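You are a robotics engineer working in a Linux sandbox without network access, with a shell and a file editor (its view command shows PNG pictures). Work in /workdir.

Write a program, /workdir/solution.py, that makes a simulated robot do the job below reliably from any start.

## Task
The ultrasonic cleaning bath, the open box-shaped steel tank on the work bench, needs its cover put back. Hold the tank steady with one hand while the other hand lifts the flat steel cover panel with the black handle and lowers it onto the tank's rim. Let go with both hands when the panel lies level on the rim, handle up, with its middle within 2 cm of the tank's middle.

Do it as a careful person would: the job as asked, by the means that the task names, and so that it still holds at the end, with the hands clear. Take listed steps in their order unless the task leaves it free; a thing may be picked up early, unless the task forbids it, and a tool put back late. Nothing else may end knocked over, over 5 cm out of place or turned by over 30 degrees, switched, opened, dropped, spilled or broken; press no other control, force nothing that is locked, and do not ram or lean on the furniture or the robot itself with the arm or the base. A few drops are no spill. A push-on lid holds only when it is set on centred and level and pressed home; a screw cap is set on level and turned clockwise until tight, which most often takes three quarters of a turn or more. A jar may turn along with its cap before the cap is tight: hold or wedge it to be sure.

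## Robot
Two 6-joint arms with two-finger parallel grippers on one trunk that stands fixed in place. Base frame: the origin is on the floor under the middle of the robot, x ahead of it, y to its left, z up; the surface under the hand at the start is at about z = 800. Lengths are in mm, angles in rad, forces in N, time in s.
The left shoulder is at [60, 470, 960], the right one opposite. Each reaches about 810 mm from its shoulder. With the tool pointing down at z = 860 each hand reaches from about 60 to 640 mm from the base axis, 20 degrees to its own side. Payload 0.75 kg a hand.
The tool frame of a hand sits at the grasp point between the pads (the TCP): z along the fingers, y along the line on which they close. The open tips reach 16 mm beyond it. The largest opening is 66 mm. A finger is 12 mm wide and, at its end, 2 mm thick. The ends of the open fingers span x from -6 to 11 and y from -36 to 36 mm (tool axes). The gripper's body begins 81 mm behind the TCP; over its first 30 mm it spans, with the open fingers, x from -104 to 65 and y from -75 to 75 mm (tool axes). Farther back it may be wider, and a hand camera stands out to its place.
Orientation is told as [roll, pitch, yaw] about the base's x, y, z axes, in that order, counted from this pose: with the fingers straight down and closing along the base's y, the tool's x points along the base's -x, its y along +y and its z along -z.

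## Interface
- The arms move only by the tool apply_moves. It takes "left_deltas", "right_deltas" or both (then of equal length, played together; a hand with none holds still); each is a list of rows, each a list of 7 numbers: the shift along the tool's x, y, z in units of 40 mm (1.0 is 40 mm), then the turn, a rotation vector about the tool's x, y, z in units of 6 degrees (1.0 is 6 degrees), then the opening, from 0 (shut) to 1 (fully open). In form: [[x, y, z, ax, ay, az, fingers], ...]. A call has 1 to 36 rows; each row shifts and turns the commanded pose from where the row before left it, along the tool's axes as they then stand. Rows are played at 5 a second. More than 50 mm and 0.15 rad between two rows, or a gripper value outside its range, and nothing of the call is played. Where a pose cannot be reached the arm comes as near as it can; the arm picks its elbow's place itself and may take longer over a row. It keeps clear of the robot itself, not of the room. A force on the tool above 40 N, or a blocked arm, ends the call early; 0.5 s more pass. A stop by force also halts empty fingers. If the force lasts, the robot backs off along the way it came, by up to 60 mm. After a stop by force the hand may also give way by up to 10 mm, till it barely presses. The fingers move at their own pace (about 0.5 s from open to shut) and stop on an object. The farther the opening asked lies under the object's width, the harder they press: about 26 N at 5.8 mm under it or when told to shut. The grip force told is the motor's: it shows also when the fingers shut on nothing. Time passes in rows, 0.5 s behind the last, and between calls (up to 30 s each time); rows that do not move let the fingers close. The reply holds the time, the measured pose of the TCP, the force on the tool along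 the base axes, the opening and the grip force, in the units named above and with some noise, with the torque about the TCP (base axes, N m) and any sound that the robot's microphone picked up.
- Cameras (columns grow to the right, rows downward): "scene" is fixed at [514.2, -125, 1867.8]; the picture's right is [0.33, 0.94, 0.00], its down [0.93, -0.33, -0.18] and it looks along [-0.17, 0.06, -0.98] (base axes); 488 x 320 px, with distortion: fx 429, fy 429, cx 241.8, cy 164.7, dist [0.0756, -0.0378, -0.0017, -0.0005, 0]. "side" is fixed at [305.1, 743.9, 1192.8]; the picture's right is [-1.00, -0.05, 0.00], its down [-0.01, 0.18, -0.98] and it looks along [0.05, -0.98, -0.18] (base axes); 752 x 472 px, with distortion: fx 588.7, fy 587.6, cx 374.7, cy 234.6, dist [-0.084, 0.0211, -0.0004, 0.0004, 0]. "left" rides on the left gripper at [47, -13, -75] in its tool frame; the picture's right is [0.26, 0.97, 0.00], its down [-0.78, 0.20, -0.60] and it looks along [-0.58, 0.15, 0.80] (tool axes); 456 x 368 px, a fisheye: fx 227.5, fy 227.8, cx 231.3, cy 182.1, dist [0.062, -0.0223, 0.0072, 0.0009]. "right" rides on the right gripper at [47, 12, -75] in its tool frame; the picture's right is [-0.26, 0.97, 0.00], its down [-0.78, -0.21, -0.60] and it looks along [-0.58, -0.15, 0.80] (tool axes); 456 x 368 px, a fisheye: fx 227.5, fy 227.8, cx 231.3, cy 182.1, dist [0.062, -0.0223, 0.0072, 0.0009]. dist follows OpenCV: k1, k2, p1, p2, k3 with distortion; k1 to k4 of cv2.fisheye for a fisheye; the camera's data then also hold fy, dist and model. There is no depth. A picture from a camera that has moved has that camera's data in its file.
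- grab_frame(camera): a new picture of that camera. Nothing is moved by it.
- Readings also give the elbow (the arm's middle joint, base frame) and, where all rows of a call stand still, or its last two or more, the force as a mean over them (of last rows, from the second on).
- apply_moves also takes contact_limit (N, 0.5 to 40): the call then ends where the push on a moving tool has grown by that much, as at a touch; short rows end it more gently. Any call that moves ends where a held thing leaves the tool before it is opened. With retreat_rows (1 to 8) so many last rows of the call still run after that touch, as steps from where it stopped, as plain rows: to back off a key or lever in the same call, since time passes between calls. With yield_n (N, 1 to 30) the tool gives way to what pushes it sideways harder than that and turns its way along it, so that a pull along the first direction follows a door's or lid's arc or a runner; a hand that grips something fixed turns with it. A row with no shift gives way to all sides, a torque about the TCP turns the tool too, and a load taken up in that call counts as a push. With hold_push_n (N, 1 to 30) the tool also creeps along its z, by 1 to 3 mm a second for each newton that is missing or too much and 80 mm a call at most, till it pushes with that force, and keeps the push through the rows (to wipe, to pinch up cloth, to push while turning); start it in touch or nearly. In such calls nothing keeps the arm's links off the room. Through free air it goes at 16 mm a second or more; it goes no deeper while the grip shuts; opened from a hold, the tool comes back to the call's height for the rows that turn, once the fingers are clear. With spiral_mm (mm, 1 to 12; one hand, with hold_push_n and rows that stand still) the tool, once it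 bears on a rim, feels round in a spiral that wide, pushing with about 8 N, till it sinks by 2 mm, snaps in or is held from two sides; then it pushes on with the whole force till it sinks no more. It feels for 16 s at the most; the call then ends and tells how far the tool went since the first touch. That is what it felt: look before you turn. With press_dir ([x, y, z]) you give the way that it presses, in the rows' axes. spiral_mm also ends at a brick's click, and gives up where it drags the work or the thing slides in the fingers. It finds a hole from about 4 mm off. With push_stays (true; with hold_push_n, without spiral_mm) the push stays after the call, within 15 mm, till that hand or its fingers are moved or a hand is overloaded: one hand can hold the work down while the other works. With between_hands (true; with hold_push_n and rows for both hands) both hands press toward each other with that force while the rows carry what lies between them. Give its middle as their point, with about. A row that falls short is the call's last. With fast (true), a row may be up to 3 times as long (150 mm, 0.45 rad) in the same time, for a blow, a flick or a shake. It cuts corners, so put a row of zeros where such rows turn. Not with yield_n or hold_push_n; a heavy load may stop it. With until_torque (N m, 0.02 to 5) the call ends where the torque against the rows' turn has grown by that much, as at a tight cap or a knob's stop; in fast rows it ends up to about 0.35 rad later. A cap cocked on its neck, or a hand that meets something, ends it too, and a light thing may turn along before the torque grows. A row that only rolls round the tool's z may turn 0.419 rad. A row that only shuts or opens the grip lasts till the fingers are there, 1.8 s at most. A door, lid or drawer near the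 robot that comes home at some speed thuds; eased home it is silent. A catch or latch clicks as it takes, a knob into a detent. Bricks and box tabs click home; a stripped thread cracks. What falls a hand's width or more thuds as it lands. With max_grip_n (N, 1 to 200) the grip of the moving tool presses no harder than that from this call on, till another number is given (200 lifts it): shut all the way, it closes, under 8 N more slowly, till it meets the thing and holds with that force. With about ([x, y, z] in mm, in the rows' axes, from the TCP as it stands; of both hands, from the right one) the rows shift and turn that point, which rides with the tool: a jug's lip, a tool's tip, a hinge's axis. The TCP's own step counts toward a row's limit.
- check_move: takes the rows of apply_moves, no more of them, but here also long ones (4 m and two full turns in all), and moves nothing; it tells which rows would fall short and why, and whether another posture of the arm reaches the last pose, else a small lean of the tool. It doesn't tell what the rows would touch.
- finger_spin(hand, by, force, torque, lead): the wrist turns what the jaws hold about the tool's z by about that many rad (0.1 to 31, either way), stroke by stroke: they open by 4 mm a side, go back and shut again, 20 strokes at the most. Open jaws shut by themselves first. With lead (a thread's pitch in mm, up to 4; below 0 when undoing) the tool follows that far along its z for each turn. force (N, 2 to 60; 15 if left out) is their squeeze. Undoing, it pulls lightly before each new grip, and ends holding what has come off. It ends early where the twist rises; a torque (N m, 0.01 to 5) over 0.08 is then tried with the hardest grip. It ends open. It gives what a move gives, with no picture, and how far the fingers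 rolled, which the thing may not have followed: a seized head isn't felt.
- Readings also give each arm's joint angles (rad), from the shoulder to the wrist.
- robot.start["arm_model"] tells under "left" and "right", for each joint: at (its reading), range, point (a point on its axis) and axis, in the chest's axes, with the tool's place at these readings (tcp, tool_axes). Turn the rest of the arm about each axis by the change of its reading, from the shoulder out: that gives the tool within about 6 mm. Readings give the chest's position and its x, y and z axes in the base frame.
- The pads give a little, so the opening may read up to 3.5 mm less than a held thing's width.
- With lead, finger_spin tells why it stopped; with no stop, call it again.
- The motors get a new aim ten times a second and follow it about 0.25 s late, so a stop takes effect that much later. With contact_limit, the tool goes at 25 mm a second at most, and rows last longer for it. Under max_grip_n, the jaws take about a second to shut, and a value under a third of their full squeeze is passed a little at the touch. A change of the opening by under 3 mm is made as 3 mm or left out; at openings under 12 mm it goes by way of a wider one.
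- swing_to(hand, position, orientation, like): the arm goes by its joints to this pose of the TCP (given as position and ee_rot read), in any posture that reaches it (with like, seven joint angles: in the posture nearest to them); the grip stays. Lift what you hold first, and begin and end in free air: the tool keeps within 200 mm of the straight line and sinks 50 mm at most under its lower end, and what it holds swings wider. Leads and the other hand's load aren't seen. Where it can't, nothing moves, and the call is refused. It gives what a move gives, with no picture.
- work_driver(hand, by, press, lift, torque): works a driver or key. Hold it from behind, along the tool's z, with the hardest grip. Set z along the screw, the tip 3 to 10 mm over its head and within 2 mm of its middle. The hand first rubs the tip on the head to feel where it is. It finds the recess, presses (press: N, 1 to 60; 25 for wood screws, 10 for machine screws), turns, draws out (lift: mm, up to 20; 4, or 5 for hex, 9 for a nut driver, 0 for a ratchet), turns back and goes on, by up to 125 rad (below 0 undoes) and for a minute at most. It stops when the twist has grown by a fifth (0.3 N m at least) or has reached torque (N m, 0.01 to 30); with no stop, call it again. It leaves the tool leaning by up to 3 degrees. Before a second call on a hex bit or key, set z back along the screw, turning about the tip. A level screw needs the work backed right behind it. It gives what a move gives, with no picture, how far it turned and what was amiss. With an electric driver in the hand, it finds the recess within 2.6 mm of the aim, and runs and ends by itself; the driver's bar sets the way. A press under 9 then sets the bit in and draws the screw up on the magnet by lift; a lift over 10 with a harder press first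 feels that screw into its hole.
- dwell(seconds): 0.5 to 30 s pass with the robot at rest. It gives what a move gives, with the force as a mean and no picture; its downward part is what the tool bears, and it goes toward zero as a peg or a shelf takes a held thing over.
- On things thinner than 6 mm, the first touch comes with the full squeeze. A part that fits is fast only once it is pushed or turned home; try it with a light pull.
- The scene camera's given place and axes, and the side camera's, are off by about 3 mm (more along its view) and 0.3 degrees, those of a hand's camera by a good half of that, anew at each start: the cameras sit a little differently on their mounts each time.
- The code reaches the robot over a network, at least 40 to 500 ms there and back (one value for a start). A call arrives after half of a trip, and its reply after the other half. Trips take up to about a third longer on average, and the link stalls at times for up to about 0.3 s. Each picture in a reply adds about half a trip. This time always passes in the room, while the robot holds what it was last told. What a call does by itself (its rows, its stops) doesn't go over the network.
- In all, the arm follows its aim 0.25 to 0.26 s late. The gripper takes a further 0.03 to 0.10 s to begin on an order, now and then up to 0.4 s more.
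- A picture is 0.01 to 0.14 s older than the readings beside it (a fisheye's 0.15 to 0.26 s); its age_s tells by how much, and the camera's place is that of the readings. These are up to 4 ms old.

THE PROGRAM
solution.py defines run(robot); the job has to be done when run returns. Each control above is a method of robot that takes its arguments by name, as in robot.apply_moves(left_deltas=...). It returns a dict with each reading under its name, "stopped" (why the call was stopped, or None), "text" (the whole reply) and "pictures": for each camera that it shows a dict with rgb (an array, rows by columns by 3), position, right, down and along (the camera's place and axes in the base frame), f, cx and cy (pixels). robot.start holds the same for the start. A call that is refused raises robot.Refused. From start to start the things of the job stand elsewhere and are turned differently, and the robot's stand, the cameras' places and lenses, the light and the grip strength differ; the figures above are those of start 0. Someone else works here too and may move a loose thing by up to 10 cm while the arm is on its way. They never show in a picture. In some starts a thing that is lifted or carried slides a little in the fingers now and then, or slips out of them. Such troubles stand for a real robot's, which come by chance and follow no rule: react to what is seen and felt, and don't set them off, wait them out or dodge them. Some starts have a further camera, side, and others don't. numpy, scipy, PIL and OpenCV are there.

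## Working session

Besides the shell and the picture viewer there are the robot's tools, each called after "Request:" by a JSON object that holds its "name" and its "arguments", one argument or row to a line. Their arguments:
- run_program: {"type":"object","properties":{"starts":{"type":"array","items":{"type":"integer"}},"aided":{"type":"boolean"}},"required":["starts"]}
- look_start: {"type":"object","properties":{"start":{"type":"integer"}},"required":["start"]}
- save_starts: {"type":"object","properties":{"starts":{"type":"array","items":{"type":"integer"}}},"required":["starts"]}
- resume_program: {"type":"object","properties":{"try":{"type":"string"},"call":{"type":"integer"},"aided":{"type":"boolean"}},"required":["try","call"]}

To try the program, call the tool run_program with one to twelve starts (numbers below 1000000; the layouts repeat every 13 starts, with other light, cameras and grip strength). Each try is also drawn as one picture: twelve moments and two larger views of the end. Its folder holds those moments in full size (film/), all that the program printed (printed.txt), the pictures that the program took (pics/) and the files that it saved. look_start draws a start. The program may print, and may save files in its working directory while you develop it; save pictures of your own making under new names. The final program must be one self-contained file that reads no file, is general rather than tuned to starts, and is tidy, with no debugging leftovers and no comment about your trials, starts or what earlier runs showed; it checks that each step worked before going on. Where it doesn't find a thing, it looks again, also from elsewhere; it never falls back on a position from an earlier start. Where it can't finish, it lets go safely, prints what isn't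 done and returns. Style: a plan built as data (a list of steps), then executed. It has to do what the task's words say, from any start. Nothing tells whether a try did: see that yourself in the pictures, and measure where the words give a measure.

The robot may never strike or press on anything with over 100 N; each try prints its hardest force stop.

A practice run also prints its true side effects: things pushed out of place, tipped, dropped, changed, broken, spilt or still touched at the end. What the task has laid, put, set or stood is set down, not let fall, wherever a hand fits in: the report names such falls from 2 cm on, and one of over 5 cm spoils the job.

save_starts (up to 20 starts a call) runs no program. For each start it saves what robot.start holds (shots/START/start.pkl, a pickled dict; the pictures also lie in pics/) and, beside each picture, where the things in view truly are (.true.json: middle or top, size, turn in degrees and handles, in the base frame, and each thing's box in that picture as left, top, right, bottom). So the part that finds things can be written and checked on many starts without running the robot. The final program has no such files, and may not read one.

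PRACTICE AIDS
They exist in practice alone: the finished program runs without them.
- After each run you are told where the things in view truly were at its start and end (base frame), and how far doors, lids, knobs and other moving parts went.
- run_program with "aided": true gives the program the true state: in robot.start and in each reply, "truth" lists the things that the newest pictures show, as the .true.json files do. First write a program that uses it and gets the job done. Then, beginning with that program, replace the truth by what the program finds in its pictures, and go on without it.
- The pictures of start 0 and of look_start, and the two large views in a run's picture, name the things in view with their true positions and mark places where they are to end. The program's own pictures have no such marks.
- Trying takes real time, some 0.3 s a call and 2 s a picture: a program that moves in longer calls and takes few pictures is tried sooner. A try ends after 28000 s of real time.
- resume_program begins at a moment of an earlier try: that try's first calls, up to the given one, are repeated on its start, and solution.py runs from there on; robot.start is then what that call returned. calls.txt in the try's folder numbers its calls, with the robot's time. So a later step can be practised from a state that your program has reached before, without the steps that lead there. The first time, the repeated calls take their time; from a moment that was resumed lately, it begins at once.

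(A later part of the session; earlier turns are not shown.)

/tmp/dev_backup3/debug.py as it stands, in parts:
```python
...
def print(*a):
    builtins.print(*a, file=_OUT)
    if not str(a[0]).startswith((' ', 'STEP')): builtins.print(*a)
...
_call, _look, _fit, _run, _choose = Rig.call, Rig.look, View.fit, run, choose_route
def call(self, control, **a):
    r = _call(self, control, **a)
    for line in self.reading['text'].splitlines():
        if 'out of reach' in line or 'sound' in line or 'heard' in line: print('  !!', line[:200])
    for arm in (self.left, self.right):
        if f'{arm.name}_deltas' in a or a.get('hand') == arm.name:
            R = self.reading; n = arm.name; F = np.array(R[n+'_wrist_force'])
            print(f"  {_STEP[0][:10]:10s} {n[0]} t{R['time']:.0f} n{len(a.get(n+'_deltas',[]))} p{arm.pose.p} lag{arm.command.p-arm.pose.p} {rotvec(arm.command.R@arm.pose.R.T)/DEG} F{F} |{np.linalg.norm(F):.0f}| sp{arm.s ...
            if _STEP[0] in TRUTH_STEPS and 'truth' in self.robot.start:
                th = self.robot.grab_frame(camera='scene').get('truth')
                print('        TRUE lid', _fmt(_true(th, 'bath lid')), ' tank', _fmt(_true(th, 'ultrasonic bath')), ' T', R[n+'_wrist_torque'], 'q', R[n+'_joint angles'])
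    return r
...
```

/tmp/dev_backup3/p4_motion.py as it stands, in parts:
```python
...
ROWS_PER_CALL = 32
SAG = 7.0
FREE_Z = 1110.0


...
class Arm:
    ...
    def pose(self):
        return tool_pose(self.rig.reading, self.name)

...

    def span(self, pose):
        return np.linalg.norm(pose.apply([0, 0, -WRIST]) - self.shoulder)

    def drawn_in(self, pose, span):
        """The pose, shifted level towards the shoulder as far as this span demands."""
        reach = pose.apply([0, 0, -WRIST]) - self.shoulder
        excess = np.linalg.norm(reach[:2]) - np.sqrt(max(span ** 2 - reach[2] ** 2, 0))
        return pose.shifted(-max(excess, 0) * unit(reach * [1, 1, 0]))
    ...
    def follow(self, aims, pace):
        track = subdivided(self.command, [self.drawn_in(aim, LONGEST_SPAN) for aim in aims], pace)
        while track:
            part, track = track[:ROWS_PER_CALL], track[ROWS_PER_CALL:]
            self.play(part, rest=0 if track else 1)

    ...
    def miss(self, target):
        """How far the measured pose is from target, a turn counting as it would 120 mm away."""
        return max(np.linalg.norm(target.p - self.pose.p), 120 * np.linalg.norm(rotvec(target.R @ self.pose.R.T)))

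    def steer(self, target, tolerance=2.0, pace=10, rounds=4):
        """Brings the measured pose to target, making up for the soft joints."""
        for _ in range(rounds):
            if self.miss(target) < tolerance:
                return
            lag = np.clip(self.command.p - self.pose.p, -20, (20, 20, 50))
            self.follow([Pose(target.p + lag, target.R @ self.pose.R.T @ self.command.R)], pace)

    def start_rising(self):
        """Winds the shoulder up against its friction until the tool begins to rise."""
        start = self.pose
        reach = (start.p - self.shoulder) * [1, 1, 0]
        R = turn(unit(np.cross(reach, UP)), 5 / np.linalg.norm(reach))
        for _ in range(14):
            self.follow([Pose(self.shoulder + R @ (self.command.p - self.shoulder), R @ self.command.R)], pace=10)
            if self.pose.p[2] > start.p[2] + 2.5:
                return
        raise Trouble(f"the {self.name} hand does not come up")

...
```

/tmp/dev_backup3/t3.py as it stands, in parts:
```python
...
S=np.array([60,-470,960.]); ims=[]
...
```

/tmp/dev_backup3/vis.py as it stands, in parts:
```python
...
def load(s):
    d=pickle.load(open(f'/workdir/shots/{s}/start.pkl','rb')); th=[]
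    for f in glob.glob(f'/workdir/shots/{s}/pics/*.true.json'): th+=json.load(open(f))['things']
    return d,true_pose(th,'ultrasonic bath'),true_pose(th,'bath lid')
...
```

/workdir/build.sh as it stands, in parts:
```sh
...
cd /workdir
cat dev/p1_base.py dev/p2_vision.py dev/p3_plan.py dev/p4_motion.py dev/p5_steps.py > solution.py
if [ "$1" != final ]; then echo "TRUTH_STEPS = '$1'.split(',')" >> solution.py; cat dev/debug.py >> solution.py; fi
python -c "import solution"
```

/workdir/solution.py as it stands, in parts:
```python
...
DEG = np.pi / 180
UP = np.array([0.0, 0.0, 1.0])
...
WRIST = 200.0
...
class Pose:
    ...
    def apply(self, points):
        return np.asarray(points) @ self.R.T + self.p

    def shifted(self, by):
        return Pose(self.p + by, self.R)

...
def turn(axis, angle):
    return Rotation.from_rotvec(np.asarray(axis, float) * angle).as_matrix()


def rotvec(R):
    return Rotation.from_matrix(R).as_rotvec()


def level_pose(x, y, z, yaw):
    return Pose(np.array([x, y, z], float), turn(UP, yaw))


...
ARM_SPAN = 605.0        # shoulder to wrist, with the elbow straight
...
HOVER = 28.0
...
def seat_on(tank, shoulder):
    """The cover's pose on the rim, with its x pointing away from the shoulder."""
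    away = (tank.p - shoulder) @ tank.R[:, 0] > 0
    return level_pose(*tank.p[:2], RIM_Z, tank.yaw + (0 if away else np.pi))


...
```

```bash
cd /workdir && sed -n '60,150p' runs/013_start41/trace.txt | grep -v "^  [a-z_ ]\{10\} [lr] t" | cut -c1-200 | tail -42
```

```text
    look 11 scene TRUE lid [446.0, -207.0, 816.0] y-8 t0 z800  tank [448.0, 50.0, 890.0] y90 t0 z800
    fit 11 scene LID p[ 452.8 -210.3  798.9] y171.3 up[-0.  -0.1] d[ 0.8 -1.3 -1.1] m1.00 n168 h1.00 M149
    fit 11 scene LID p[ 453.2 -210.3  798.9] y171.3 up[-0.  -0.1] d[-13.8   1.7  -1.1] m1.00 n168 h1.00 M146
STEP reach_cover
    grip cost 1.3 lean 46 roll -12 off 0 short 0.0 yaw -9 seat [454.2  49.  980. ]
    look 12 scene TRUE lid [446.0, -207.0, 816.0] y-8 t0 z800  tank [448.0, 50.0, 890.0] y90 t0 z800
    fit 12 scene LID p[ 452.8 -210.3  798.8] y171.4 up[-0. -0.] d[-0.  -0.  -1.2] m1.00 n168 h1.00 M149
    fit 12 scene LID p[ 452.8 -210.3  798.9] y171.3 up[-0. -0.] d[ 0.8 -1.3 -1.1] m1.00 n168 h1.00 M149
    fit 12 scene LID p[ 453.2 -210.3  798.9] y171.3 up[-0. -0.] d[-13.8   1.7  -1.1] m1.00 n168 h1.00 M146
    look 13 scene TRUE lid [446.0, -207.0, 816.0] y-8 t0 z800  tank [448.0, 50.0, 890.0] y90 t0 z800
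    fit 13 scene LID p[ 452.4 -210.2  799.3] y171.4 up[ 0. -0.] d[-0.4  0.1 -0.7] m1.00 n96 h1.00 M100
    fit 13 scene LID p[ 452.4 -210.1  799.4] y171.4 up[ 0. -0.] d[ 0.4 -1.1 -0.6] m1.00 n96 h1.00 M100
STEP straddle_handle
    look 14 right TRUE lid [446.0, -207.0, 816.0] y-8 t0 z800  tank [448.0, 50.0, 890.0] y90 t0 z800
    fit 14 right LID p[ 452.8 -203.7  798.1] y-10.0 up[-0.8 -1.3] d[-0.   6.6 -1.9] m0.99 n104 h0.90 M94
    look 15 right TRUE lid [446.0, -207.0, 816.0] y-8 t0 z800  tank [448.0, 50.0, 890.0] y90 t0 z800
    fit 15 right LID p[ 450.  -205.   797.3] y-10.0 up[-1.3 -1.3] d[-2.8 -1.2 -0.8] m0.95 n121 h0.83 M94
    look 16 right TRUE lid [446.0, -207.0, 816.0] y-8 t0 z800  tank [448.0, 50.0, 890.0] y90 t0 z800
    fit 16 right LID p[ 448.8 -205.3  797.8] y-10.2 up[-1.4 -1.2] d[-1.2 -0.3  0.5] m0.93 n111 h0.87 M81
STEP grip_handle
  AT grip_handle [ 448.8 -205.3  797.8] -10.2 [-1.4 -1.2] seat [454.2  49.  980. ] 90.1 SLIDE [-0.8  0.  -0.8] [ 0.   0.  -0.1]
STEP lift_cover
    look 17 right TRUE lid [446.0, -207.0, 840.0] y-9 t6 z809  tank [448.0, 50.0, 890.0] y90 t0 z800
    fit 17 right LID p[ 452.8 -206.4  822.6] y-11.1 up[-7.4 -0.3] d[ 4.9 -0.3 -2. ] m0.84 n45 h0.68 M47
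  AT lift_cover [ 452.8 -206.4  822.6] -11.1 [-7.4 -0.3] seat [454.2  49.  980. ] 90.1 SLIDE [ 1.1  0.8 -2.9] [ 0.5 -5.8 -2.1]
STEP raise_cover
    look 18 right TRUE lid [450.0, -229.0, 1060.0] y-5 t4 z1036  tank [448.0, 50.0, 890.0] y90 t0 z800
    fit 18 right LID p[ 452.5 -227.5 1042.3] y-8.7 up[-2.1  1.9] d[ 0.5 -0.6  1.4] m0.74 n47 h0.45 M39
  AT raise_cover [ 452.5 -227.5 1042.3] -8.7 [-2.1  1.9] seat [454.2  49.  980. ] 90.1 SLIDE [ 0.1  0.6 -1.7] [-0.9 -9.2 -1.7]
STEP carry_cover
    look 19 right TRUE lid [435.0, 18.0, 1066.0] y94 t6 z1036  tank [448.0, 50.0, 890.0] y90 t0 z800
    fit 19 right LID p[ 432.7   20.9 1042.6] y89.5 up[ 1.6 -2.9] d[-0.8  1.9 -0.8] m0.84 n47 h1.00 M61
  AT carry_cover [ 432.7   20.9 1042.6] 89.5 [ 1.6 -2.9] seat [454.2  49.  980. ] 90.1 SLIDE [ 0.   1.1 -2.5] [  0.1 -13.6  -2.7]
STEP centre_cover
    look 20 right TRUE lid [446.0, 36.0, 1031.0] y95 t4 z1006  tank [448.0, 50.0, 890.0] y90 t0 z800
    fit 20 right LID p[ 444.8   38.  1008.2] y90.1 up[-0.2 -2. ] d[-0.2  0.1  0.5] m0.90 n47 h1.00 M64
    look 21 right TRUE lid [441.0, 32.0, 1027.0] y96 t7 z996  tank [448.0, 50.0, 890.0] y90 t0 z800
    fit 21 right LID p[ 438.3   34.2 1003.9] y91.1 up[ 2. -4.] d[-0.5  1.8 -1.1] m0.86 n48 h1.00 M62
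    look 22 right TRUE lid [433.0, 24.0, 1034.0] y96 t3 z1009  tank [448.0, 50.0, 890.0] y90 t0 z800
    fit 22 right LID p[ 430.9   24.5 1010.3] y90.5 up[ 0.3 -0.8] d[-0.1  0.1  0.1] m0.93 n48 h1.00 M64
Could not bring the cover over its seat: it did not get there.
STEP put_cover_down
```

```bash
cd /workdir && python - <<'E'
p='dev/p4_motion.py'; s=open(p).read()
old=s[s.index('    def steer('):s.index('    def start_rising(')]
new='''    def steer(self, target, tolerance=2.0, pace=10, rounds=4):
        """Brings the measured pose to target, making up for the soft joints.

        The tool trails far below its command only while the upper arm rises.
        """
        for _ in range(rounds):
            if self.miss(target) < tolerance:
                return
            lag = np.clip(self.command.p - self.pose.p, -20, (20, 20, 50))
            twist = rotvec(self.pose.R.T @ self.command.R)
            is_rising = self.upper_arm_slope(target) > self.upper_arm_slope(self.pose)
            share = 1.0 if is_rising else SINKING_LAG / max(lag[2], SINKING_LAG)
            self.follow([Pose(target.p + share * lag, target.R @ turn(twist, share))], pace)

'''
s=s.replace(old,new)
s=s.replace('''    def span(self, pose):
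        return np.linalg.norm(pose.apply([0, 0, -WRIST]) - self.shoulder)

    def drawn_in(self, pose, span):
        """The pose, shifted level towards the shoulder as far as this span demands."""
        reach = pose.apply([0, 0, -WRIST]) - self.shoulder
''','''    def reach(self, pose):
        """From the shoulder to the wrist, with the tool at that pose."""
        return pose.apply([0, 0, -WRIST]) - self.shoulder

    def upper_arm_slope(self, pose):
        reach = self.reach(pose)
        span = np.linalg.norm(reach)
        return np.arcsin(reach[2] / span) + np.arccos(min(span / ARM_SPAN, 1))

    def drawn_in(self, pose, span):
        """The pose, shifted level towards the shoulder as far as this span demands."""
        reach = self.reach(pose)
''')
s=s.replace("SAG = 7.0\n","SAG = 7.0\nSINKING_LAG = 16.0\n")
open(p,'w').write(s)
p='dev/debug.py'; s=open(p).read()
s=s.replace("arm.span(arm.pose)","np.linalg.norm(arm.reach(arm.pose))")
open(p,'w').write(s)
E
grep -n "\.span(" dev/*.py; ./build.sh none; cat dev/t3.py
cat > dev/t14.py <<'E'
import sys; sys.path.insert(0,'/workdir')
import numpy as np
from solution import *
import solution as S
sh=np.array([60.,-470,960])
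free=lambda pts: np.zeros(pts.shape[:-1])
def show(r):
    g=r.grip; t=(r.seat.shifted(HOVER*UP))@g.tool
    return f"cost {r.cost:5.1f} L{g.lean/DEG:.0f} R{g.roll/DEG:.0f} O{g.offset} span {np.linalg.norm(t.apply([0,0,-WRIST])-sh):.0f}"
import builtins
for tx,ty in [(398,50),(398,150),(398,200),(448,0),(448,150),(448,200),(498,50),(498,100),(498,150),(548,50),(548,100),(548,150)]:
  for yaw in (90,):
    tank=level_pose(tx,ty,800,yaw*DEG)
    seat=seat_on(tank,sh)
    r=S._choose(seat.shifted(-75*seat.R[:,0]),tank,sh,free)
    out=[]
    for dx,dy,ly in [(-60,-270,0),(20,-250,0),(-90,-400,90),(-90,-400,-70)]:
        r2=S._choose(level_pose(tx+dx,ty+dy,800,ly*DEG),tank,sh,free)
        out.append(f"{r2.cost:.0f}/{np.linalg.norm((r2.seat.p-tank.p)[:2]):.0f}")
    builtins.print(tx,ty,yaw,'rim:',show(r),'| bench:',*out)
E
python dev/t14.py
```

```text
exec(open('/workdir/dev/vis.py').read())
S=np.array([60,-470,960.]); ims=[]
def show(s,lid,tank,cl):
    t0=time.time()
    c,g,l,seat=choose_route(lid,tank,S,cl)
    T=seat.shifted(HOVER*UP)@g.tool; T0=l@g.tool
    a=[x[0] for x in posture(S,T.p[None],T.R[None])]; b=[x[0] for x in posture(S,T0.p[None],T0.R[None])]
    print(s,f'cost {c:.1f} short {np.linalg.norm((seat.p-tank.p)[:2]):.0f} lean {g.lean/DEG:.0f} roll {g.roll/DEG:.0f} off {g.offset} yaw {l.yaw/DEG:.0f} palm {g.tool.apply(PALM_POINTS)[:,2].min()-PLATE:.0f} | hover span {a[0]:.0f} bend {a[1]:.2f} | pick span {b[0]:.0f} bend {b[1]:.2f} q4 {b[2]:.2f} q6 {b[3]:.2f} tankclr {distance_to_tank(tank,T0.apply(PALM_POINTS)).min():.0f}  {time.time()-t0:.1f}s')
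    return seat
for s in map(int,sys.argv[1:]):
    d,tank,lid=load(s)
    v=View(d['pictures']['scene'],solids(d,'scene')+[tank_corners(tank),STAND,lid.apply(LID_SOLID)])
    cl=v.clutter(lid)
    seat=show(s,lid,tank,cl)
    if s in (0,2,3,7): show('   rim',seat,tank,cl)
398 50 90 rim: cost   0.5 L34 R-12 O0 span 561 | bench: 0/0 1/0 1/0 1/0
398 150 90 rim: cost   4.1 L52 R-27 O-6 span 568 | bench: 4/0 6/0 10/75 9/0
398 200 90 rim: cost  18.5 L58 R-33 O-6 span 591 | bench: 11/75 12/75 14/75 13/75
448 0 90 rim: cost   0.4 L31 R-12 O0 span 564 | bench: 0/0 0/0 0/0 0/0
448 150 90 rim: cost   8.6 L58 R-33 O-6 span 577 | bench: 9/0 11/75 13/75 12/75
448 200 90 rim: cost  42.0 L58 R-33 O-6 span 616 | bench: 13/75 18/75 25/75 21/75
498 50 90 rim: cost   2.0 L40 R-33 O0 span 566 | bench: 2/0 5/0 8/0 5/0
498 100 90 rim: cost   5.8 L52 R-36 O-6 span 573 | bench: 7/0 11/75 13/75 12/75
498 150 90 rim: cost  27.9 L49 R-39 O-12 span 605 | bench: 13/75 19/75 23/75 20/75
548 50 90 rim: cost   5.0 L43 R-42 O-12 span 568 | bench: 8/0 14/75 14/75 13/75
548 100 90 rim: cost  22.3 L43 R-42 O-18 span 597 | bench: 13/75 24/75 25/75 24/75
548 150 90 rim: cost  69.4 L43 R-42 O-18 span 633 | bench: 22/75 50/75 53/75 52/75
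```

Request:
{"name": "run_program", "arguments": {
  "starts": [42,43,44,45,46,47,49,50],
  "aided": true
}}

```text
start 42: the program ran to its end; ended at 244 s after 148 calls; force stops 0; side effects: none; picture: runs/014_start42/film.png
truly, at the start (base frame, mm): ultrasonic bath middle [448.0, 150.0, 890.0], turned 90.0 degrees; bath lid middle [397.0, -91.0, 816.0], turned -3.0 degrees; ultrasonic bath timer knob middle [544.0, 184.0, 832.0], turned to 0.0 degrees (shut 0.0, open 270.0); air duster trigger key middle [300.0, -450.0, 969.0], slid to -0.0 (shut 0.0, open 2.0); air duster middle [343.0, -450.0, 883.0], turned 90.0 degrees
truly, at the end (base frame, mm): ultrasonic bath middle [449.0, 149.0, 890.0], turned 90.0 degrees; bath lid middle [452.0, 152.0, 996.0], turned 89.0 degrees; air duster trigger key middle [300.0, -450.0, 969.0], slid to -0.0 (shut 0.0, open 2.0); air duster middle [343.0, -450.0, 883.0], turned 90.0 degrees; macro pad d key middle [516.0, 323.0, 820.0], slid to -0.0 (shut 0.0, open 4.0); macro pad c key middle [516.0, 347.0, 820.0], slid to -0.0 (shut 0.0, open 4.0); macro pad b key middle [516.0, 371.0, 820.0], slid to -0.0 (shut 0.0, open 4.0); macro pad power switch middle [519.0, 298.0, 818.0], turned to -0.0 degrees (shut 0.0, open 24.0); macro pad a key middle [516.0, 395.0, 820.0], slid to -0.0 (shut 0.0, open 4.0); macro pad middle [540.0, 350.0, 810.0], turned -90.0 degrees; ultrasonic bath timer knob middle [545.0, 183.0, 832.0], turned to 0.0 degrees (shut 0.0, open 270.0); key switch middle [650.0, 340.0, 810.0], turned -90.0 degrees; key switch middle [650.0, 300.0, 810.0], turned -90.0 degrees; key switch middle [650.0, 380.0, 810.0], turned -90.0 degrees; switch tray middle [650.0, 340.0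, 806.0], turned -90.0 degrees
truly, parts that move: ultrasonic bath timer knob turns from 0 (shut) to 270 (open) degrees: 0 at the start, 0 to 0 on the way, 0 at the end; air duster trigger key slides from 0 (shut) to 2 (open) mm: -0 at the start, -0 to -0 on the way, -0 at the end; macro pad d key slides from 0 (shut) to 4 (open) mm: -0 at the start, -0 to -0 on the way, -0 at the end; macro pad c key slides from 0 (shut) to 4 (open) mm: -0 at the start, -0 to -0 on the way, -0 at the end; macro pad b key slides from 0 (shut) to 4 (open) mm: -0 at the start, -0 to -0 on the way, -0 at the end; macro pad power switch turns from 0 (shut) to 24 (open) degrees: -0 at the start, -0 to -0 on the way, -0 at the end; macro pad a key slides from 0 (shut) to 4 (open) mm: -0 at the start, -0 to -0 on the way, -0 at the end; label printer print key slides from 0 (shut) to 2 (open) mm: -0 at the start, -0 to -0 on the way, -0 at the end
Could not confirm that the cover is seated: it lies askew, 75 mm off the tank's middle.
Done: the cover lies on the rim, 5 mm from the tank's middle.

start 43: the program ran to its end; ended at 139 s after 79 calls; force stops 0; side effects: none; picture: runs/014_start43/film.png
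truly, at the start (base frame, mm): ultrasonic bath middle [448.0, 100.0, 890.0], turned 90.0 degrees; bath lid middle [394.0, -206.0, 816.0], turned -8.0 degrees; ultrasonic bath timer knob middle [544.0, 134.0, 832.0], turned to 0.0 degrees (shut 0.0, open 270.0); macro pad c key middle [516.0, 297.0, 820.0], slid to -0.0 (shut 0.0, open 4.0); macro pad b key middle [516.0, 321.0, 820.0], slid to -0.0 (shut 0.0, open 4.0); air duster trigger key middle [300.0, -500.0, 969.0], slid to -0.0 (shut 0.0, open 2.0); macro pad a key middle [516.0, 345.0, 820.0], slid to -0.0 (shut 0.0, open 4.0); macro pad middle [540.0, 300.0, 810.0], turned -90.0 degrees; air duster middle [343.0, -500.0, 883.0], turned 90.0 degrees; battery tester test key middle [528.0, 432.0, 822.0], slid to -0.0 (shut 0.0, open 2.0)
truly, at the end (base frame, mm): ultrasonic bath middle [448.0, 100.0, 890.0], turned 90.0 degrees; bath lid middle [449.0, 96.0, 996.0], turned 87.0 degrees; air duster trigger key middle [300.0, -500.0, 969.0], slid to -0.0 (shut 0.0, open 2.0); air duster middle [343.0, -500.0, 883.0], turned 90.0 degrees; macro pad d key middle [516.0, 273.0, 820.0], slid to -0.0 (shut 0.0, open 4.0); macro pad c key middle [516.0, 297.0, 820.0], slid to -0.0 (shut 0.0, open 4.0); macro pad b key middle [516.0, 321.0, 820.0], slid to -0.0 (shut 0.0, open 4.0); macro pad power switch middle [519.0, 248.0, 818.0], turned to -0.0 degrees (shut 0.0, open 24.0); macro pad a key middle [516.0, 345.0, 820.0], slid to -0.0 (shut 0.0, open 4.0); macro pad middle [540.0, 300.0, 810.0], turned -90.0 degrees; battery tester test key middle [528.0, 432.0, 822.0], slid to -0.0 (shut 0.0, open 2.0); ultrasonic bath timer knob middle [545.0, 133.0, 832.0], turned to 0.0 degrees (shut 0.0, open 270.0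); battery tester middle [550.0, 450.0, 814.0], turned -90.0 degrees; key switch middle [650.0, 290.0, 810.0], turned -90.0 degrees; key switch middle [650.0, 250.0, 810.0], turned -90.0 degrees; key switch middle [650.0, 330.0, 810.0], turned -90.0 degrees
truly, parts that move: ultrasonic bath timer knob turns from 0 (shut) to 270 (open) degrees: 0 at the start, 0 to 0 on the way, 0 at the end; macro pad c key slides from 0 (shut) to 4 (open) mm: -0 at the start, -0 to -0 on the way, -0 at the end; macro pad b key slides from 0 (shut) to 4 (open) mm: -0 at the start, -0 to -0 on the way, -0 at the end; air duster trigger key slides from 0 (shut) to 2 (open) mm: -0 at the start, -0 to -0 on the way, -0 at the end; macro pad a key slides from 0 (shut) to 4 (open) mm: -0 at the start, -0 to -0 on the way, -0 at the end; battery tester test key slides from 0 (shut) to 2 (open) mm: -0 at the start, -0 to -0 on the way, -0 at the end; macro pad d key slides from 0 (shut) to 4 (open) mm: -0 at the start, -0 to -0 on the way, -0 at the end; macro pad power switch turns from 0 (shut) to 24 (open) degrees: -0 at the start, -0 to -0 on the way, -0 at the end
Done: the cover lies on the rim, 5 mm from the tank's middle.

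start 44: the program ran to its end; ended at 114 s after 77 calls; force stops 0; side effects: none; picture: runs/014_start44/film.png
truly, at the start (base frame, mm): ultrasonic bath middle [448.0, 50.0, 890.0], turned 90.0 degrees; bath lid middle [332.0, -221.0, 816.0], turned -5.0 degrees; ultrasonic bath timer knob middle [544.0, 84.0, 832.0], turned to 0.0 degrees (shut 0.0, open 270.0); macro pad middle [540.0, 250.0, 810.0], turned -90.0 degrees
truly, at the end (base frame, mm): ultrasonic bath middle [448.0, 50.0, 890.0], turned 90.0 degrees; bath lid middle [452.0, 51.0, 996.0], turned 90.0 degrees; air duster trigger key middle [300.0, -550.0, 969.0], slid to -0.0 (shut 0.0, open 2.0); air duster middle [342.0, -550.0, 883.0], turned 90.0 degrees; macro pad c key middle [516.0, 247.0, 820.0], slid to -0.0 (shut 0.0, open 4.0); macro pad d key middle [516.0, 223.0, 820.0], slid to -0.0 (shut 0.0, open 4.0); macro pad b key middle [516.0, 271.0, 820.0], slid to -0.0 (shut 0.0, open 4.0); macro pad a key middle [516.0, 295.0, 820.0], slid to -0.0 (shut 0.0, open 4.0); macro pad power switch middle [519.0, 198.0, 818.0], turned to -0.0 degrees (shut 0.0, open 24.0); macro pad middle [540.0, 250.0, 810.0], turned -90.0 degrees; battery tester test key middle [528.0, 382.0, 822.0], slid to -0.0 (shut 0.0, open 2.0); ultrasonic bath timer knob middle [545.0, 83.0, 832.0], turned to 0.0 degrees (shut 0.0, open 270.0); battery tester middle [550.0, 400.0, 814.0], turned -90.0 degrees; key switch middle [650.0, 240.0, 810.0], turned -90.0 degrees; key switch middle [650.0, 200.0, 810.0], turned -90.0 degrees; key switch middle [650.0, 280.0, 810.0], turned -90.0 degrees
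truly, parts that move: ultrasonic bath timer knob turns from 0 (shut) to 270 (open) degrees: 0 at the start, 0 to 0 on the way, 0 at the end; battery tester test key slides from 0 (shut) to 2 (open) mm: -0 at the start, -0 to -0 on the way, -0 at the end; air duster trigger key slides from 0 (shut) to 2 (open) mm: -0 at the start, -0 to -0 on the way, -0 at the end; macro pad a key slides from 0 (shut) to 4 (open) mm: -0 at the start, -0 to -0 on the way, -0 at the end; macro pad c key slides from 0 (shut) to 4 (open) mm: -0 at the start, -0 to -0 on the way, -0 at the end; macro pad d key slides from 0 (shut) to 4 (open) mm: -0 at the start, -0 to -0 on the way, -0 at the end; macro pad b key slides from 0 (shut) to 4 (open) mm: -0 at the start, -0 to -0 on the way, -0 at the end; macro pad power switch turns from 0 (shut) to 24 (open) degrees: -0 at the start, -0 to -0 on the way, -0 at the end
Done: the cover lies on the rim, 6 mm from the tank's middle.

start 45: the program ran to its end; ended at 197 s after 133 calls; force stops 0; side effects: none; picture: runs/014_start45/film.png
truly, at the start (base frame, mm): ultrasonic bath middle [448.0, 100.0, 890.0], turned 90.0 degrees; bath lid middle [356.0, -264.0, 816.0], turned -89.0 degrees; ultrasonic bath timer knob middle [544.0, 134.0, 832.0], turned to 0.0 degrees (shut 0.0, open 270.0); air duster trigger key middle [300.0, -500.0, 969.0], slid to -0.0 (shut 0.0, open 2.0); macro pad middle [540.0, 300.0, 810.0], turned -90.0 degrees
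truly, at the end (base frame, mm): ultrasonic bath middle [449.0, 99.0, 890.0], turned 90.0 degrees; bath lid middle [449.0, 100.0, 996.0], turned -91.0 degrees; air duster trigger key middle [300.0, -500.0, 969.0], slid to -0.0 (shut 0.0, open 2.0); air duster middle [342.0, -500.0, 883.0], turned 90.0 degrees; macro pad d key middle [516.0, 273.0, 820.0], slid to -0.0 (shut 0.0, open 4.0); macro pad c key middle [516.0, 297.0, 820.0], slid to -0.0 (shut 0.0, open 4.0); macro pad b key middle [516.0, 321.0, 820.0], slid to -0.0 (shut 0.0, open 4.0); macro pad power switch middle [520.0, 248.0, 818.0], turned to -0.0 degrees (shut 0.0, open 24.0); macro pad a key middle [516.0, 345.0, 820.0], slid to -0.0 (shut 0.0, open 4.0); macro pad middle [540.0, 300.0, 810.0], turned -90.0 degrees; battery tester test key middle [528.0, 432.0, 822.0], slid to -0.0 (shut 0.0, open 2.0); ultrasonic bath timer knob middle [546.0, 132.0, 832.0], turned to 0.0 degrees (shut 0.0, open 270.0); battery tester middle [550.0, 450.0, 814.0], turned -90.0 degrees; key switch middle [650.0, 290.0, 810.0], turned -90.0 degrees; key switch middle [650.0, 250.0, 810.0], turned -90.0 degrees; key switch middle [650.0, 330.0, 810.0], turned -90.0 degrees
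truly, parts that move: ultrasonic bath timer knob turns from 0 (shut) to 270 (open) degrees: 0 at the start, 0 to 0 on the way, 0 at the end; air duster trigger key slides from 0 (shut) to 2 (open) mm: -0 at the start, -0 to -0 on the way, -0 at the end; battery tester test key slides from 0 (shut) to 2 (open) mm: -0 at the start, -0 to -0 on the way, -0 at the end; brass insert slides from 0 (shut) to 6 (open) mm: 0 at the start, 0 to 0 on the way, 0 at the end; macro pad d key slides from 0 (shut) to 4 (open) mm: -0 at the start, -0 to -0 on the way, -0 at the end; macro pad c key slides from 0 (shut) to 4 (open) mm: -0 at the start, -0 to -0 on the way, -0 at the end; macro pad b key slides from 0 (shut) to 4 (open) mm: -0 at the start, -0 to -0 on the way, -0 at the end; macro pad power switch turns from 0 (shut) to 24 (open) degrees: -0 at the start, -0 to -0 on the way, -0 at the end
Could not confirm that the cover is seated: it lies askew, 36 mm off the tank's middle.
Done: the cover lies on the rim, 2 mm from the tank's middle.

start 46: the program ran to its end; ended at 206 s after 138 calls; force stops 0; side effects: none; picture: runs/014_start46/film.png
truly, at the start (base frame, mm): ultrasonic bath middle [498.0, 100.0, 890.0], turned 90.0 degrees; bath lid middle [428.0, -167.0, 816.0], turned -11.0 degrees; ultrasonic bath timer knob middle [594.0, 134.0, 832.0], turned to 0.0 degrees (shut 0.0, open 270.0); macro pad c key middle [566.0, 297.0, 820.0], slid to -0.0 (shut 0.0, open 4.0); macro pad b key middle [566.0, 321.0, 820.0], slid to -0.0 (shut 0.0, open 4.0); macro pad a key middle [566.0, 345.0, 820.0], slid to -0.0 (shut 0.0, open 4.0); macro pad middle [590.0, 300.0, 810.0], turned -90.0 degrees; air duster trigger key middle [350.0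, -500.0, 969.0], slid to -0.0 (shut 0.0, open 2.0)
truly, at the end (base frame, mm): ultrasonic bath middle [500.0, 100.0, 890.0], turned 89.0 degrees; bath lid middle [493.0, 103.0, 996.0], turned 90.0 degrees; air duster trigger key middle [350.0, -500.0, 969.0], slid to -0.0 (shut 0.0, open 2.0); air duster middle [392.0, -500.0, 883.0], turned 90.0 degrees; macro pad d key middle [566.0, 273.0, 820.0], slid to -0.0 (shut 0.0, open 4.0); macro pad c key middle [566.0, 297.0, 820.0], slid to -0.0 (shut 0.0, open 4.0); macro pad b key middle [566.0, 321.0, 820.0], slid to -0.0 (shut 0.0, open 4.0); macro pad power switch middle [570.0, 248.0, 818.0], turned to -0.0 degrees (shut 0.0, open 24.0); macro pad a key middle [566.0, 345.0, 820.0], slid to -0.0 (shut 0.0, open 4.0); macro pad middle [590.0, 300.0, 810.0], turned -90.0 degrees; ultrasonic bath timer knob middle [596.0, 132.0, 832.0], turned to 0.0 degrees (shut 0.0, open 270.0); battery tester test key middle [578.0, 432.0, 822.0], slid to -0.0 (shut 0.0, open 2.0); battery tester middle [600.0, 450.0, 814.0], turned -90.0 degrees; key switch middle [700.0, 290.0, 810.0], turned -90.0 degrees; key switch middle [700.0, 250.0, 810.0], turned -90.0 degrees; key switch middle [700.0, 330.0, 810.0], turned -90.0 degrees
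truly, parts that move: ultrasonic bath timer knob turns from 0 (shut) to 270 (open) degrees: 0 at the start, 0 to 0 on the way, 0 at the end; macro pad c key slides from 0 (shut) to 4 (open) mm: -0 at the start, -0 to -0 on the way, -0 at the end; macro pad b key slides from 0 (shut) to 4 (open) mm: -0 at the start, -0 to -0 on the way, -0 at the end; macro pad a key slides from 0 (shut) to 4 (open) mm: -0 at the start, -0 to -0 on the way, -0 at the end; air duster trigger key slides from 0 (shut) to 2 (open) mm: -0 at the start, -0 to -0 on the way, -0 at the end; battery tester test key slides from 0 (shut) to 2 (open) mm: -0 at the start, -0 to -0 on the way, -0 at the end; macro pad d key slides from 0 (shut) to 4 (open) mm: -0 at the start, -0 to -0 on the way, -0 at the end; macro pad power switch turns from 0 (shut) to 24 (open) degrees: -0 at the start, -0 to -0 on the way, -0 at the end
Could not confirm that the cover is seated: it lies askew, 85 mm off the tank's middle.
Done: the cover lies on the rim, 5 mm from the tank's middle.

start 47: the program ran to its end; ended at 147 s after 96 calls; force stops 0; side effects: none; picture: runs/014_start47/film.png
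truly, at the start (base frame, mm): ultrasonic bath middle [448.0, 50.0, 890.0], turned 90.0 degrees; bath lid middle [389.0, -202.0, 816.0], turned -172.0 degrees; air duster trigger key middle [300.0, -550.0, 969.0], slid to -0.0 (shut 0.0, open 2.0); air duster middle [342.0, -550.0, 883.0], turned 90.0 degrees; macro pad a key middle [516.0, 295.0, 820.0], slid to -0.0 (shut 0.0, open 4.0); macro pad middle [540.0, 250.0, 810.0], turned -90.0 degrees; badge blank middle [520.0, -420.0, 803.0], turned -90.0 degrees
truly, at the end (base frame, mm): ultrasonic bath middle [449.0, 49.0, 890.0], turned 90.0 degrees; bath lid middle [450.0, 56.0, 996.0], turned -90.0 degrees; air duster trigger key middle [300.0, -550.0, 969.0], slid to -0.0 (shut 0.0, open 2.0); air duster middle [342.0, -550.0, 883.0], turned 90.0 degrees; macro pad c key middle [516.0, 247.0, 820.0], slid to -0.0 (shut 0.0, open 4.0); macro pad d key middle [516.0, 223.0, 820.0], slid to -0.0 (shut 0.0, open 4.0); macro pad b key middle [516.0, 271.0, 820.0], slid to -0.0 (shut 0.0, open 4.0); macro pad a key middle [516.0, 295.0, 820.0], slid to -0.0 (shut 0.0, open 4.0); macro pad power switch middle [519.0, 198.0, 818.0], turned to -0.0 degrees (shut 0.0, open 24.0); macro pad middle [540.0, 250.0, 810.0], turned -90.0 degrees; battery tester test key middle [528.0, 382.0, 822.0], slid to -0.0 (shut 0.0, open 2.0); battery tester middle [550.0, 400.0, 814.0], turned -90.0 degrees; key switch middle [650.0, 240.0, 810.0], turned -90.0 degrees; key switch middle [650.0, 280.0, 810.0], turned -90.0 degrees; key switch middle [650.0, 200.0, 810.0], turned -90.0 degrees; switch tray middle [650.0, 240.0, 806.0], turned -90.0 degrees
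truly, parts that move: air duster trigger key slides from 0 (shut) to 2 (open) mm: -0 at the start, -0 to -0 on the way, -0 at the end; macro pad a key slides from 0 (shut) to 4 (open) mm: -0 at the start, -0 to -0 on the way, -0 at the end; battery tester test key slides from 0 (shut) to 2 (open) mm: -0 at the start, -0 to -0 on the way, -0 at the end; macro pad c key slides from 0 (shut) to 4 (open) mm: -0 at the start, -0 to -0 on the way, -0 at the end; macro pad d key slides from 0 (shut) to 4 (open) mm: -0 at the start, -0 to -0 on the way, -0 at the end; macro pad b key slides from 0 (shut) to 4 (open) mm: -0 at the start, -0 to -0 on the way, -0 at the end; macro pad power switch turns from 0 (shut) to 24 (open) degrees: -0 at the start, -0 to -0 on the way, -0 at the end; label printer power switch turns from 0 (shut) to 24 (open) degrees: -0 at the start, -0 to -0 on the way, -0 at the end
Could not bring the fingers astride the handle: the hand's camera does not show it where it should be.
Done: the cover lies on the rim, 8 mm from the tank's middle.

start 49: the program ran to its end; ended at 137 s after 94 calls; force stops 0; side effects: none; picture: runs/014_start49/film.png
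truly, at the start (base frame, mm): ultrasonic bath middle [498.0, 100.0, 890.0], turned 90.0 degrees; bath lid middle [408.0, -172.0, 816.0], turned -167.0 degrees; keycap middle [350.0, 805.0, 825.0], turned 90.0 degrees; keycap middle [350.0, 835.0, 825.0], turned 90.0 degrees; keycap middle [350.0, 865.0, 825.0], turned 90.0 degrees; switch sampler middle [350.0, 850.0, 810.0], turned 90.0 degrees; keycap middle [350.0, 895.0, 825.0], turned 90.0 degrees; heat sink middle [350.0, 1000.0, 873.0], turned 90.0 degrees; wired circuit board middle [574.0, 690.0, 826.0], turned -90.0 degrees; board holder middle [580.0, 690.0, 813.0], turned -90.0 degrees; air duster trigger key middle [350.0, -500.0, 969.0], slid to -0.0 (shut 0.0, open 2.0); printed bracket middle [580.0, 580.0, 809.0], turned -90.0 degrees; soldering iron middle [600.0, 880.0, 849.0], turned -90.0 degrees; iron stand middle [600.0, 890.0, 824.0], turned -90.0 degrees; air duster middle [393.0, -500.0, 883.0], turned 90.0 degrees
truly, at the end (base frame, mm): ultrasonic bath middle [498.0, 100.0, 890.0], turned 90.0 degrees; bath lid middle [495.0, 107.0, 996.0], turned -90.0 degrees; air duster trigger key middle [350.0, -500.0, 969.0], slid to -0.0 (shut 0.0, open 2.0); air duster middle [393.0, -500.0, 883.0], turned 90.0 degrees; macro pad d key middle [566.0, 273.0, 820.0], slid to -0.0 (shut 0.0, open 4.0); macro pad c key middle [566.0, 297.0, 820.0], slid to -0.0 (shut 0.0, open 4.0); macro pad power switch middle [569.0, 248.0, 818.0], turned to -0.0 degrees (shut 0.0, open 24.0); macro pad b key middle [566.0, 321.0, 820.0], slid to -0.0 (shut 0.0, open 4.0); macro pad a key middle [566.0, 345.0, 820.0], slid to -0.0 (shut 0.0, open 4.0); ultrasonic bath power button middle [589.0, 194.0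, 826.0], slid to -0.0 (shut 0.0, open 2.0); macro pad middle [590.0, 300.0, 810.0], turned -90.0 degrees; ultrasonic bath timer knob middle [595.0, 133.0, 832.0], turned to 0.0 degrees (shut 0.0, open 270.0); battery tester test key middle [578.0, 432.0, 822.0], slid to -0.0 (shut 0.0, open 2.0); battery tester middle [600.0, 450.0, 814.0], turned -90.0 degrees; key switch middle [700.0, 250.0, 810.0], turned -90.0 degrees; key switch middle [700.0, 290.0, 810.0], turned -90.0 degrees
truly, parts that move: air duster trigger key slides from 0 (shut) to 2 (open) mm: -0 at the start, -0 to -0 on the way, -0 at the end; macro pad a key slides from 0 (shut) to 4 (open) mm: -0 at the start, -0 to -0 on the way, -0 at the end; macro pad b key slides from 0 (shut) to 4 (open) mm: -0 at the start, -0 to -0 on the way, -0 at the end; macro pad c key slides from 0 (shut) to 4 (open) mm: -0 at the start, -0 to -0 on the way, -0 at the end; battery tester test key slides from 0 (shut) to 2 (open) mm: -0 at the start, -0 to -0 on the way, -0 at the end; macro pad d key slides from 0 (shut) to 4 (open) mm: -0 at the start, -0 to -0 on the way, -0 at the end; macro pad power switch turns from 0 (shut) to 24 (open) degrees: -0 at the start, -0 to -0 on the way, -0 at the end; ultrasonic bath power button slides from 0 (shut) to 2 (open) mm: -0 at the start, -0 to -0 on the way, -0 at the end
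Done: the cover lies on the rim, 4 mm from the tank's middle.

start 50: the program ran to its end; ended at 116 s after 78 calls; force stops 0; side effects: none; picture: runs/014_start50/film.png
truly, at the start (base frame, mm): ultrasonic bath middle [448.0, 150.0, 890.0], turned 90.0 degrees; bath lid middle [493.0, -123.0, 816.0], turned -165.0 degrees; ultrasonic bath timer knob middle [544.0, 184.0, 832.0], turned to 0.0 degrees (shut 0.0, open 270.0); air duster trigger key middle [300.0, -450.0, 969.0], slid to -0.0 (shut 0.0, open 2.0); macro pad b key middle [516.0, 371.0, 820.0], slid to -0.0 (shut 0.0, open 4.0); macro pad a key middle [516.0, 395.0, 820.0], slid to -0.0 (shut 0.0, open 4.0); macro pad middle [540.0, 350.0, 810.0], turned -90.0 degrees; air duster middle [343.0, -450.0, 883.0], turned 90.0 degrees
truly, at the end (base frame, mm): ultrasonic bath middle [448.0, 150.0, 890.0], turned 90.0 degrees; bath lid middle [444.0, 148.0, 996.0], turned -86.0 degrees; air duster trigger key middle [300.0, -450.0, 969.0], slid to -0.0 (shut 0.0, open 2.0); air duster middle [343.0, -450.0, 883.0], turned 90.0 degrees; macro pad d key middle [516.0, 323.0, 820.0], slid to -0.0 (shut 0.0, open 4.0); macro pad c key middle [516.0, 347.0, 820.0], slid to -0.0 (shut 0.0, open 4.0); macro pad power switch middle [519.0, 298.0, 818.0], turned to -0.0 degrees (shut 0.0, open 24.0); macro pad b key middle [516.0, 371.0, 820.0], slid to -0.0 (shut 0.0, open 4.0); macro pad a key middle [516.0, 395.0, 820.0], slid to -0.0 (shut 0.0, open 4.0); macro pad middle [540.0, 350.0, 810.0], turned -90.0 degrees; ultrasonic bath timer knob middle [545.0, 183.0, 832.0], turned to 0.0 degrees (shut 0.0, open 270.0); battery tester test key middle [528.0, 482.0, 822.0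], slid to -0.0 (shut 0.0, open 2.0); battery tester middle [550.0, 500.0, 814.0], turned -90.0 degrees; key switch middle [650.0, 300.0, 810.0], turned -90.0 degrees; key switch middle [650.0, 340.0, 810.0], turned -90.0 degrees; switch tray middle [650.0, 340.0, 806.0], turned -90.0 degrees
truly, parts that move: ultrasonic bath timer knob turns from 0 (shut) to 270 (open) degrees: 0 at the start, 0 to 0 on the way, 0 at the end; air duster trigger key slides from 0 (shut) to 2 (open) mm: -0 at the start, -0 to -0 on the way, -0 at the end; macro pad b key slides from 0 (shut) to 4 (open) mm: -0 at the start, -0 to -0 on the way, -0 at the end; macro pad a key slides from 0 (shut) to 4 (open) mm: -0 at the start, -0 to -0 on the way, -0 at the end; battery tester test key slides from 0 (shut) to 2 (open) mm: -0 at the start, -0 to -0 on the way, -0 at the end; macro pad d key slides from 0 (shut) to 4 (open) mm: -0 at the start, -0 to -0 on the way, -0 at the end; macro pad c key slides from 0 (shut) to 4 (open) mm: -0 at the start, -0 to -0 on the way, -0 at the end; macro pad power switch turns from 0 (shut) to 24 (open) degrees: -0 at the start, -0 to -0 on the way, -0 at the end
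Done: the cover lies on the rim, 4 mm from the tank's middle.
```

```bash
cd /workdir && grep -v "^  [a-z_ ]\{10\} [lr] t" runs/014_start47/trace.txt | cut -c1-170 | sed -n '/STEP straddle/,/Could not/p' | head -10; echo; grep -v "^  [a-z_ ]\{10\} [lr] t" runs/014_start49/trace.txt | cut -c1-170 | sed -n '1,/STEP straddle/p' | grep -v "look"; ls runs/014_start49/pics | head -30; python - <<'E'
import pickle,glob,numpy as np
np.set_printoptions(precision=2,suppress=True)
seen=set()
for f in sorted(glob.glob('runs/01[0-4]_start*/log.pkl')):
    s=f.split('start')[1].split('/')[0]
    if s in seen: continue
    seen.add(s)
    p=pickle.load(open(f,'rb'))[0]['pic']
    print(s,np.round(p['position']).astype(int),np.array(p['along']),p['rgb'].shape[:2],round(p['f']),end=' | ')
E
```

```text
STEP straddle_handle
    look 8 right TRUE lid [389.0, -202.0, 816.0] y-172 t0 z800  tank [448.0, 50.0, 890.0] y90 t0 z800
    fit 8 right LID p[ 389.3 -196.3  802.7] y9.0 up[-0.6 -0.8] d[-2.3  1.1  2.7] m1.00 n88 h1.00 M83
    look 9 right TRUE lid [393.0, -295.0, 816.0] y-169 t0 z800  tank [448.0, 50.0, 890.0] y90 t0 z800
    fit 9 right LID p[ 398.  -203.1  815.1] y8.7 up[-4.2  1.1] d[ 8.7 -6.8 12.5] m0.24 n117 h0.00 M1
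    look 10 right TRUE lid [393.0, -295.0, 816.0] y-169 t0 z800  tank [448.0, 50.0, 890.0] y90 t0 z800
    fit 10 right LID p[ 386.6 -196.7  799.7] y9.0 up[ 0.2 -0.3] d[-2.7 -0.4 -3. ] m0.24 n118 h0.06 M10
Could not bring the fingers astride the handle: the hand's camera does not show it where it should be.
STEP straddle_handle
    look 14 right TRUE lid [393.0, -295.0, 816.0] y-169 t0 z800  tank [448.0, 50.0, 890.0] y90 t0 z800

STEP find_tank
    fit 0 scene RIM p[499.3 103.6 799.9] y90.0 up[-0.  0.] d[-0.7  0.6 -0.1] m0.99 n156 h0.00 M147
    fit 0 scene RIM p[499.4 105.2 800.2] y90.0 up[-0.  -0.2] d[ -0.6 -24.8   0.2] m0.95 n156 h0.00 M132
    fit 0 scene RIM p[500.5 103.7 801.5] y90.0 up[-0.2  0. ] d[-26.5   0.7   1.5] m0.99 n156 h0.00 M137
    fit 0 scene RIM p[499.1 100.2 799.4] y90.1 up[-0.   0.2] d[-0.9 24.2 -0.6] m0.85 n156 h0.00 M117
STEP hold_tank
    fit 1 scene RIM p[499.2 103.7 799.8] y90.0 up[-0.  0.] d[-0.   0.  -0.2] m0.98 n156 h0.00 M147
    fit 1 scene RIM p[499.3 103.6 799.9] y90.0 up[-0.  0.] d[-0.7  0.6 -0.1] m0.98 n156 h0.00 M147
    fit 1 scene RIM p[499.3 105.1 800.1] y90.0 up[-0.  -0.2] d[ -0.7 -24.9   0.1] m0.96 n156 h0.00 M134
    fit 2 left TANK p[525.8 122.5 792.6] y93.5 up[-1.1 -1.7] d[26.6 18.8 -7.4] m0.89 n103 h0.00 M86
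    fit 3 left TANK p[523.7 120.3 792.8] y93.3 up[-1.  -1.8] d[-2.1 -2.2  0.2] m0.91 n89 h0.00 M77
    fit 4 scene RIM p[499.3 103.6 799.7] y90.0 up[-0.  0.] d[-0.7  0.6 -0.3] m0.99 n146 h0.00 M138
    fit 4 scene RIM p[499.4 105.3 800.3] y90.0 up[-0.  -0.2] d[ -0.6 -24.7   0.3] m0.94 n145 h0.00 M121
    fit 4 scene RIM p[500.5 103.7 801.3] y90.0 up[-0.2  0. ] d[-26.5   0.7   1.3] m0.98 n146 h0.00 M128
STEP find_cover
    fit 5 scene LID p[ 408.4 -170.1  799.7] y12.4 up[-0. -0.] d[-1.6 -0.1 -0.3] m0.98 n191 h0.98 M161
    fit 5 scene LID p[ 409.9 -169.4  801.3] y12.8 up[-0.  0.] d[-15.1  -2.4   1.3] m0.99 n190 h1.00 M159
    fit 5 scene LID p[ 407.4 -170.5  798.6] y12.1 up[-0. -0.] d[12.4  2.5 -1.4] m0.99 n191 h1.00 M160
    fit 5 scene LID p[ 406.6 -171.   797.6] y12.3 up[-0.  0.] d[26.6  5.  -2.4] m0.99 n191 h1.00 M151
STEP reach_cover
    grip cost 6.3 lean 43 roll -42 off -12 short 3.5 yaw 12 seat [499.3 103.6 980. ]
    fit 6 scene LID p[ 408.4 -170.3  799.5] y12.8 up[-0.  0.] d[-0.  -0.2 -0.5] m0.98 n185 h0.98 M157
    fit 6 scene LID p[ 408.4 -170.2  799.7] y12.6 up[-0.  0.] d[-1.6 -0.2 -0.3] m0.98 n186 h0.98 M157
    fit 6 scene LID p[ 410.2 -169.4  801.3] y13.0 up[-0.  0.] d[-14.8  -2.4   1.3] m0.95 n184 h1.00 M148
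    fit 7 scene LID p[ 407.8 -170.4  799.8] y12.8 up[ 0. -0.] d[-0.7 -0.4 -0.2] m0.96 n124 h1.00 M124
    fit 7 scene LID p[ 407.9 -170.4  799.9] y12.8 up[ 0. -0.] d[-2.1 -0.4 -0.1] m0.96 n123 h1.00 M123
    fit 7 scene LID p[ 414.5 -168.3  800.8] y13.2 up[-0. -0.] d[-10.5  -1.3   0.8] m0.75 n124 h1.00 M98
STEP straddle_handle
000_left.json
000_left.png
000_right.json
000_right.png
000_scene.json
000_scene.png
000_side.json
000_side.png
004_scene.json
004_scene.png
006_scene.json
006_scene.png
008_left.json
008_left.png
014_left.json
014_left.png
019_scene.json
019_scene.png
020_scene.json
020_scene.png
023_scene.json
023_scene.png
025_scene.json
025_scene.png
026_right.json
026_right.png
030_right.json
030_right.png
034_right.json
034_right.png
0 [ 514 -125 1868] [-0.17  0.06 -0.98] (320, 488) 429 | 11 [ 439 -190 2208] [-0.05  0.14 -0.99] (320, 488) 429 | 7 [ 749 -278 2118] [-0.29  0.19 -0.94] (320, 488) 429 | 9 [ 515 -204 1809] [-0.15  0.25 -0.96] (320, 488) 354 | 16 [ 511   45 2180] [-0.13  0.02 -0.99] (320, 488) 429 | 21 [ 355 -191 1840] [-0.04  0.14 -0.99] (320, 488) 410 | 22 [ 393 -123 1837] [-0.03  0.17 -0.99] (320, 488) 429 | 23 [ 633   -2 1812] [-0.29 -0.01 -0.96] (320, 488) 429 | 26 [ 270 -128 1887] [ 0.06  0.06 -1.  ] (320, 488) 352 | 30 [ 578 -190 1821] [-0.26  0.16 -0.95] (320, 488) 355 | 31 [ 382  -33 1836] [-0.1  -0.06 -0.99] (320, 488) 406 | 33 [ 422   86 1850] [-0.03 -0.11 -0.99] (320, 488) 429 | 10 [ 337  146 1837] [ 0.02 -0.17 -0.99] (320, 488) 429 | 34 [ 431  -44 1845] [-0.13 -0.01 -0.99] (320, 488) 429 | 35 [ 138  110 1808] [ 0.28 -0.08 -0.96] (320, 488) 429 | 36 [ 835  -89 2108] [-0.36  0.07 -0.93] (320, 488) 429 | 37 [ 581 -180 1836] [-0.19  0.2  -0.96] (320, 488) 328 | 38 [ 223 -148 1903] [ 0.12  0.06 -0.99] (320, 488) 378 | 39 [ 550  -99 1859] [-0.19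  0.03 -0.98] (320, 488) 429 | 40 [ 603 -330 2156] [-0.15  0.24 -0.96] (320, 488) 429 | 41 [ 516  201 1820] [-0.1  -0.3  -0.95] (320, 488) 429 | 42 [ 476  184 1821] [-0.16 -0.21 -0.97] (320, 488) 429 | 43 [ 394  -70 1868] [-0.05  0.05 -1.  ] (320, 488) 364 | 44 [ 173 -266 1802] [ 0.2   0.26 -0.94] (320, 488) 376 | 45 [ 356 -384 1816] [ 0.01  0.34 -0.94] (320, 488) 325 | 46 [ 648  -29 1813] [-0.31  0.04 -0.95] (320, 488) 429 | 47 [ 322 -341 1800] [ 0.    0.32 -0.95] (320, 488) 422 | 49 [ 776  192 1970] [-0.34  0.05 -0.94] (320, 488) 411 | 50 [ 714 -313 2140] [-0.25  0.23 -0.94] (320, 488) 429 | 
```

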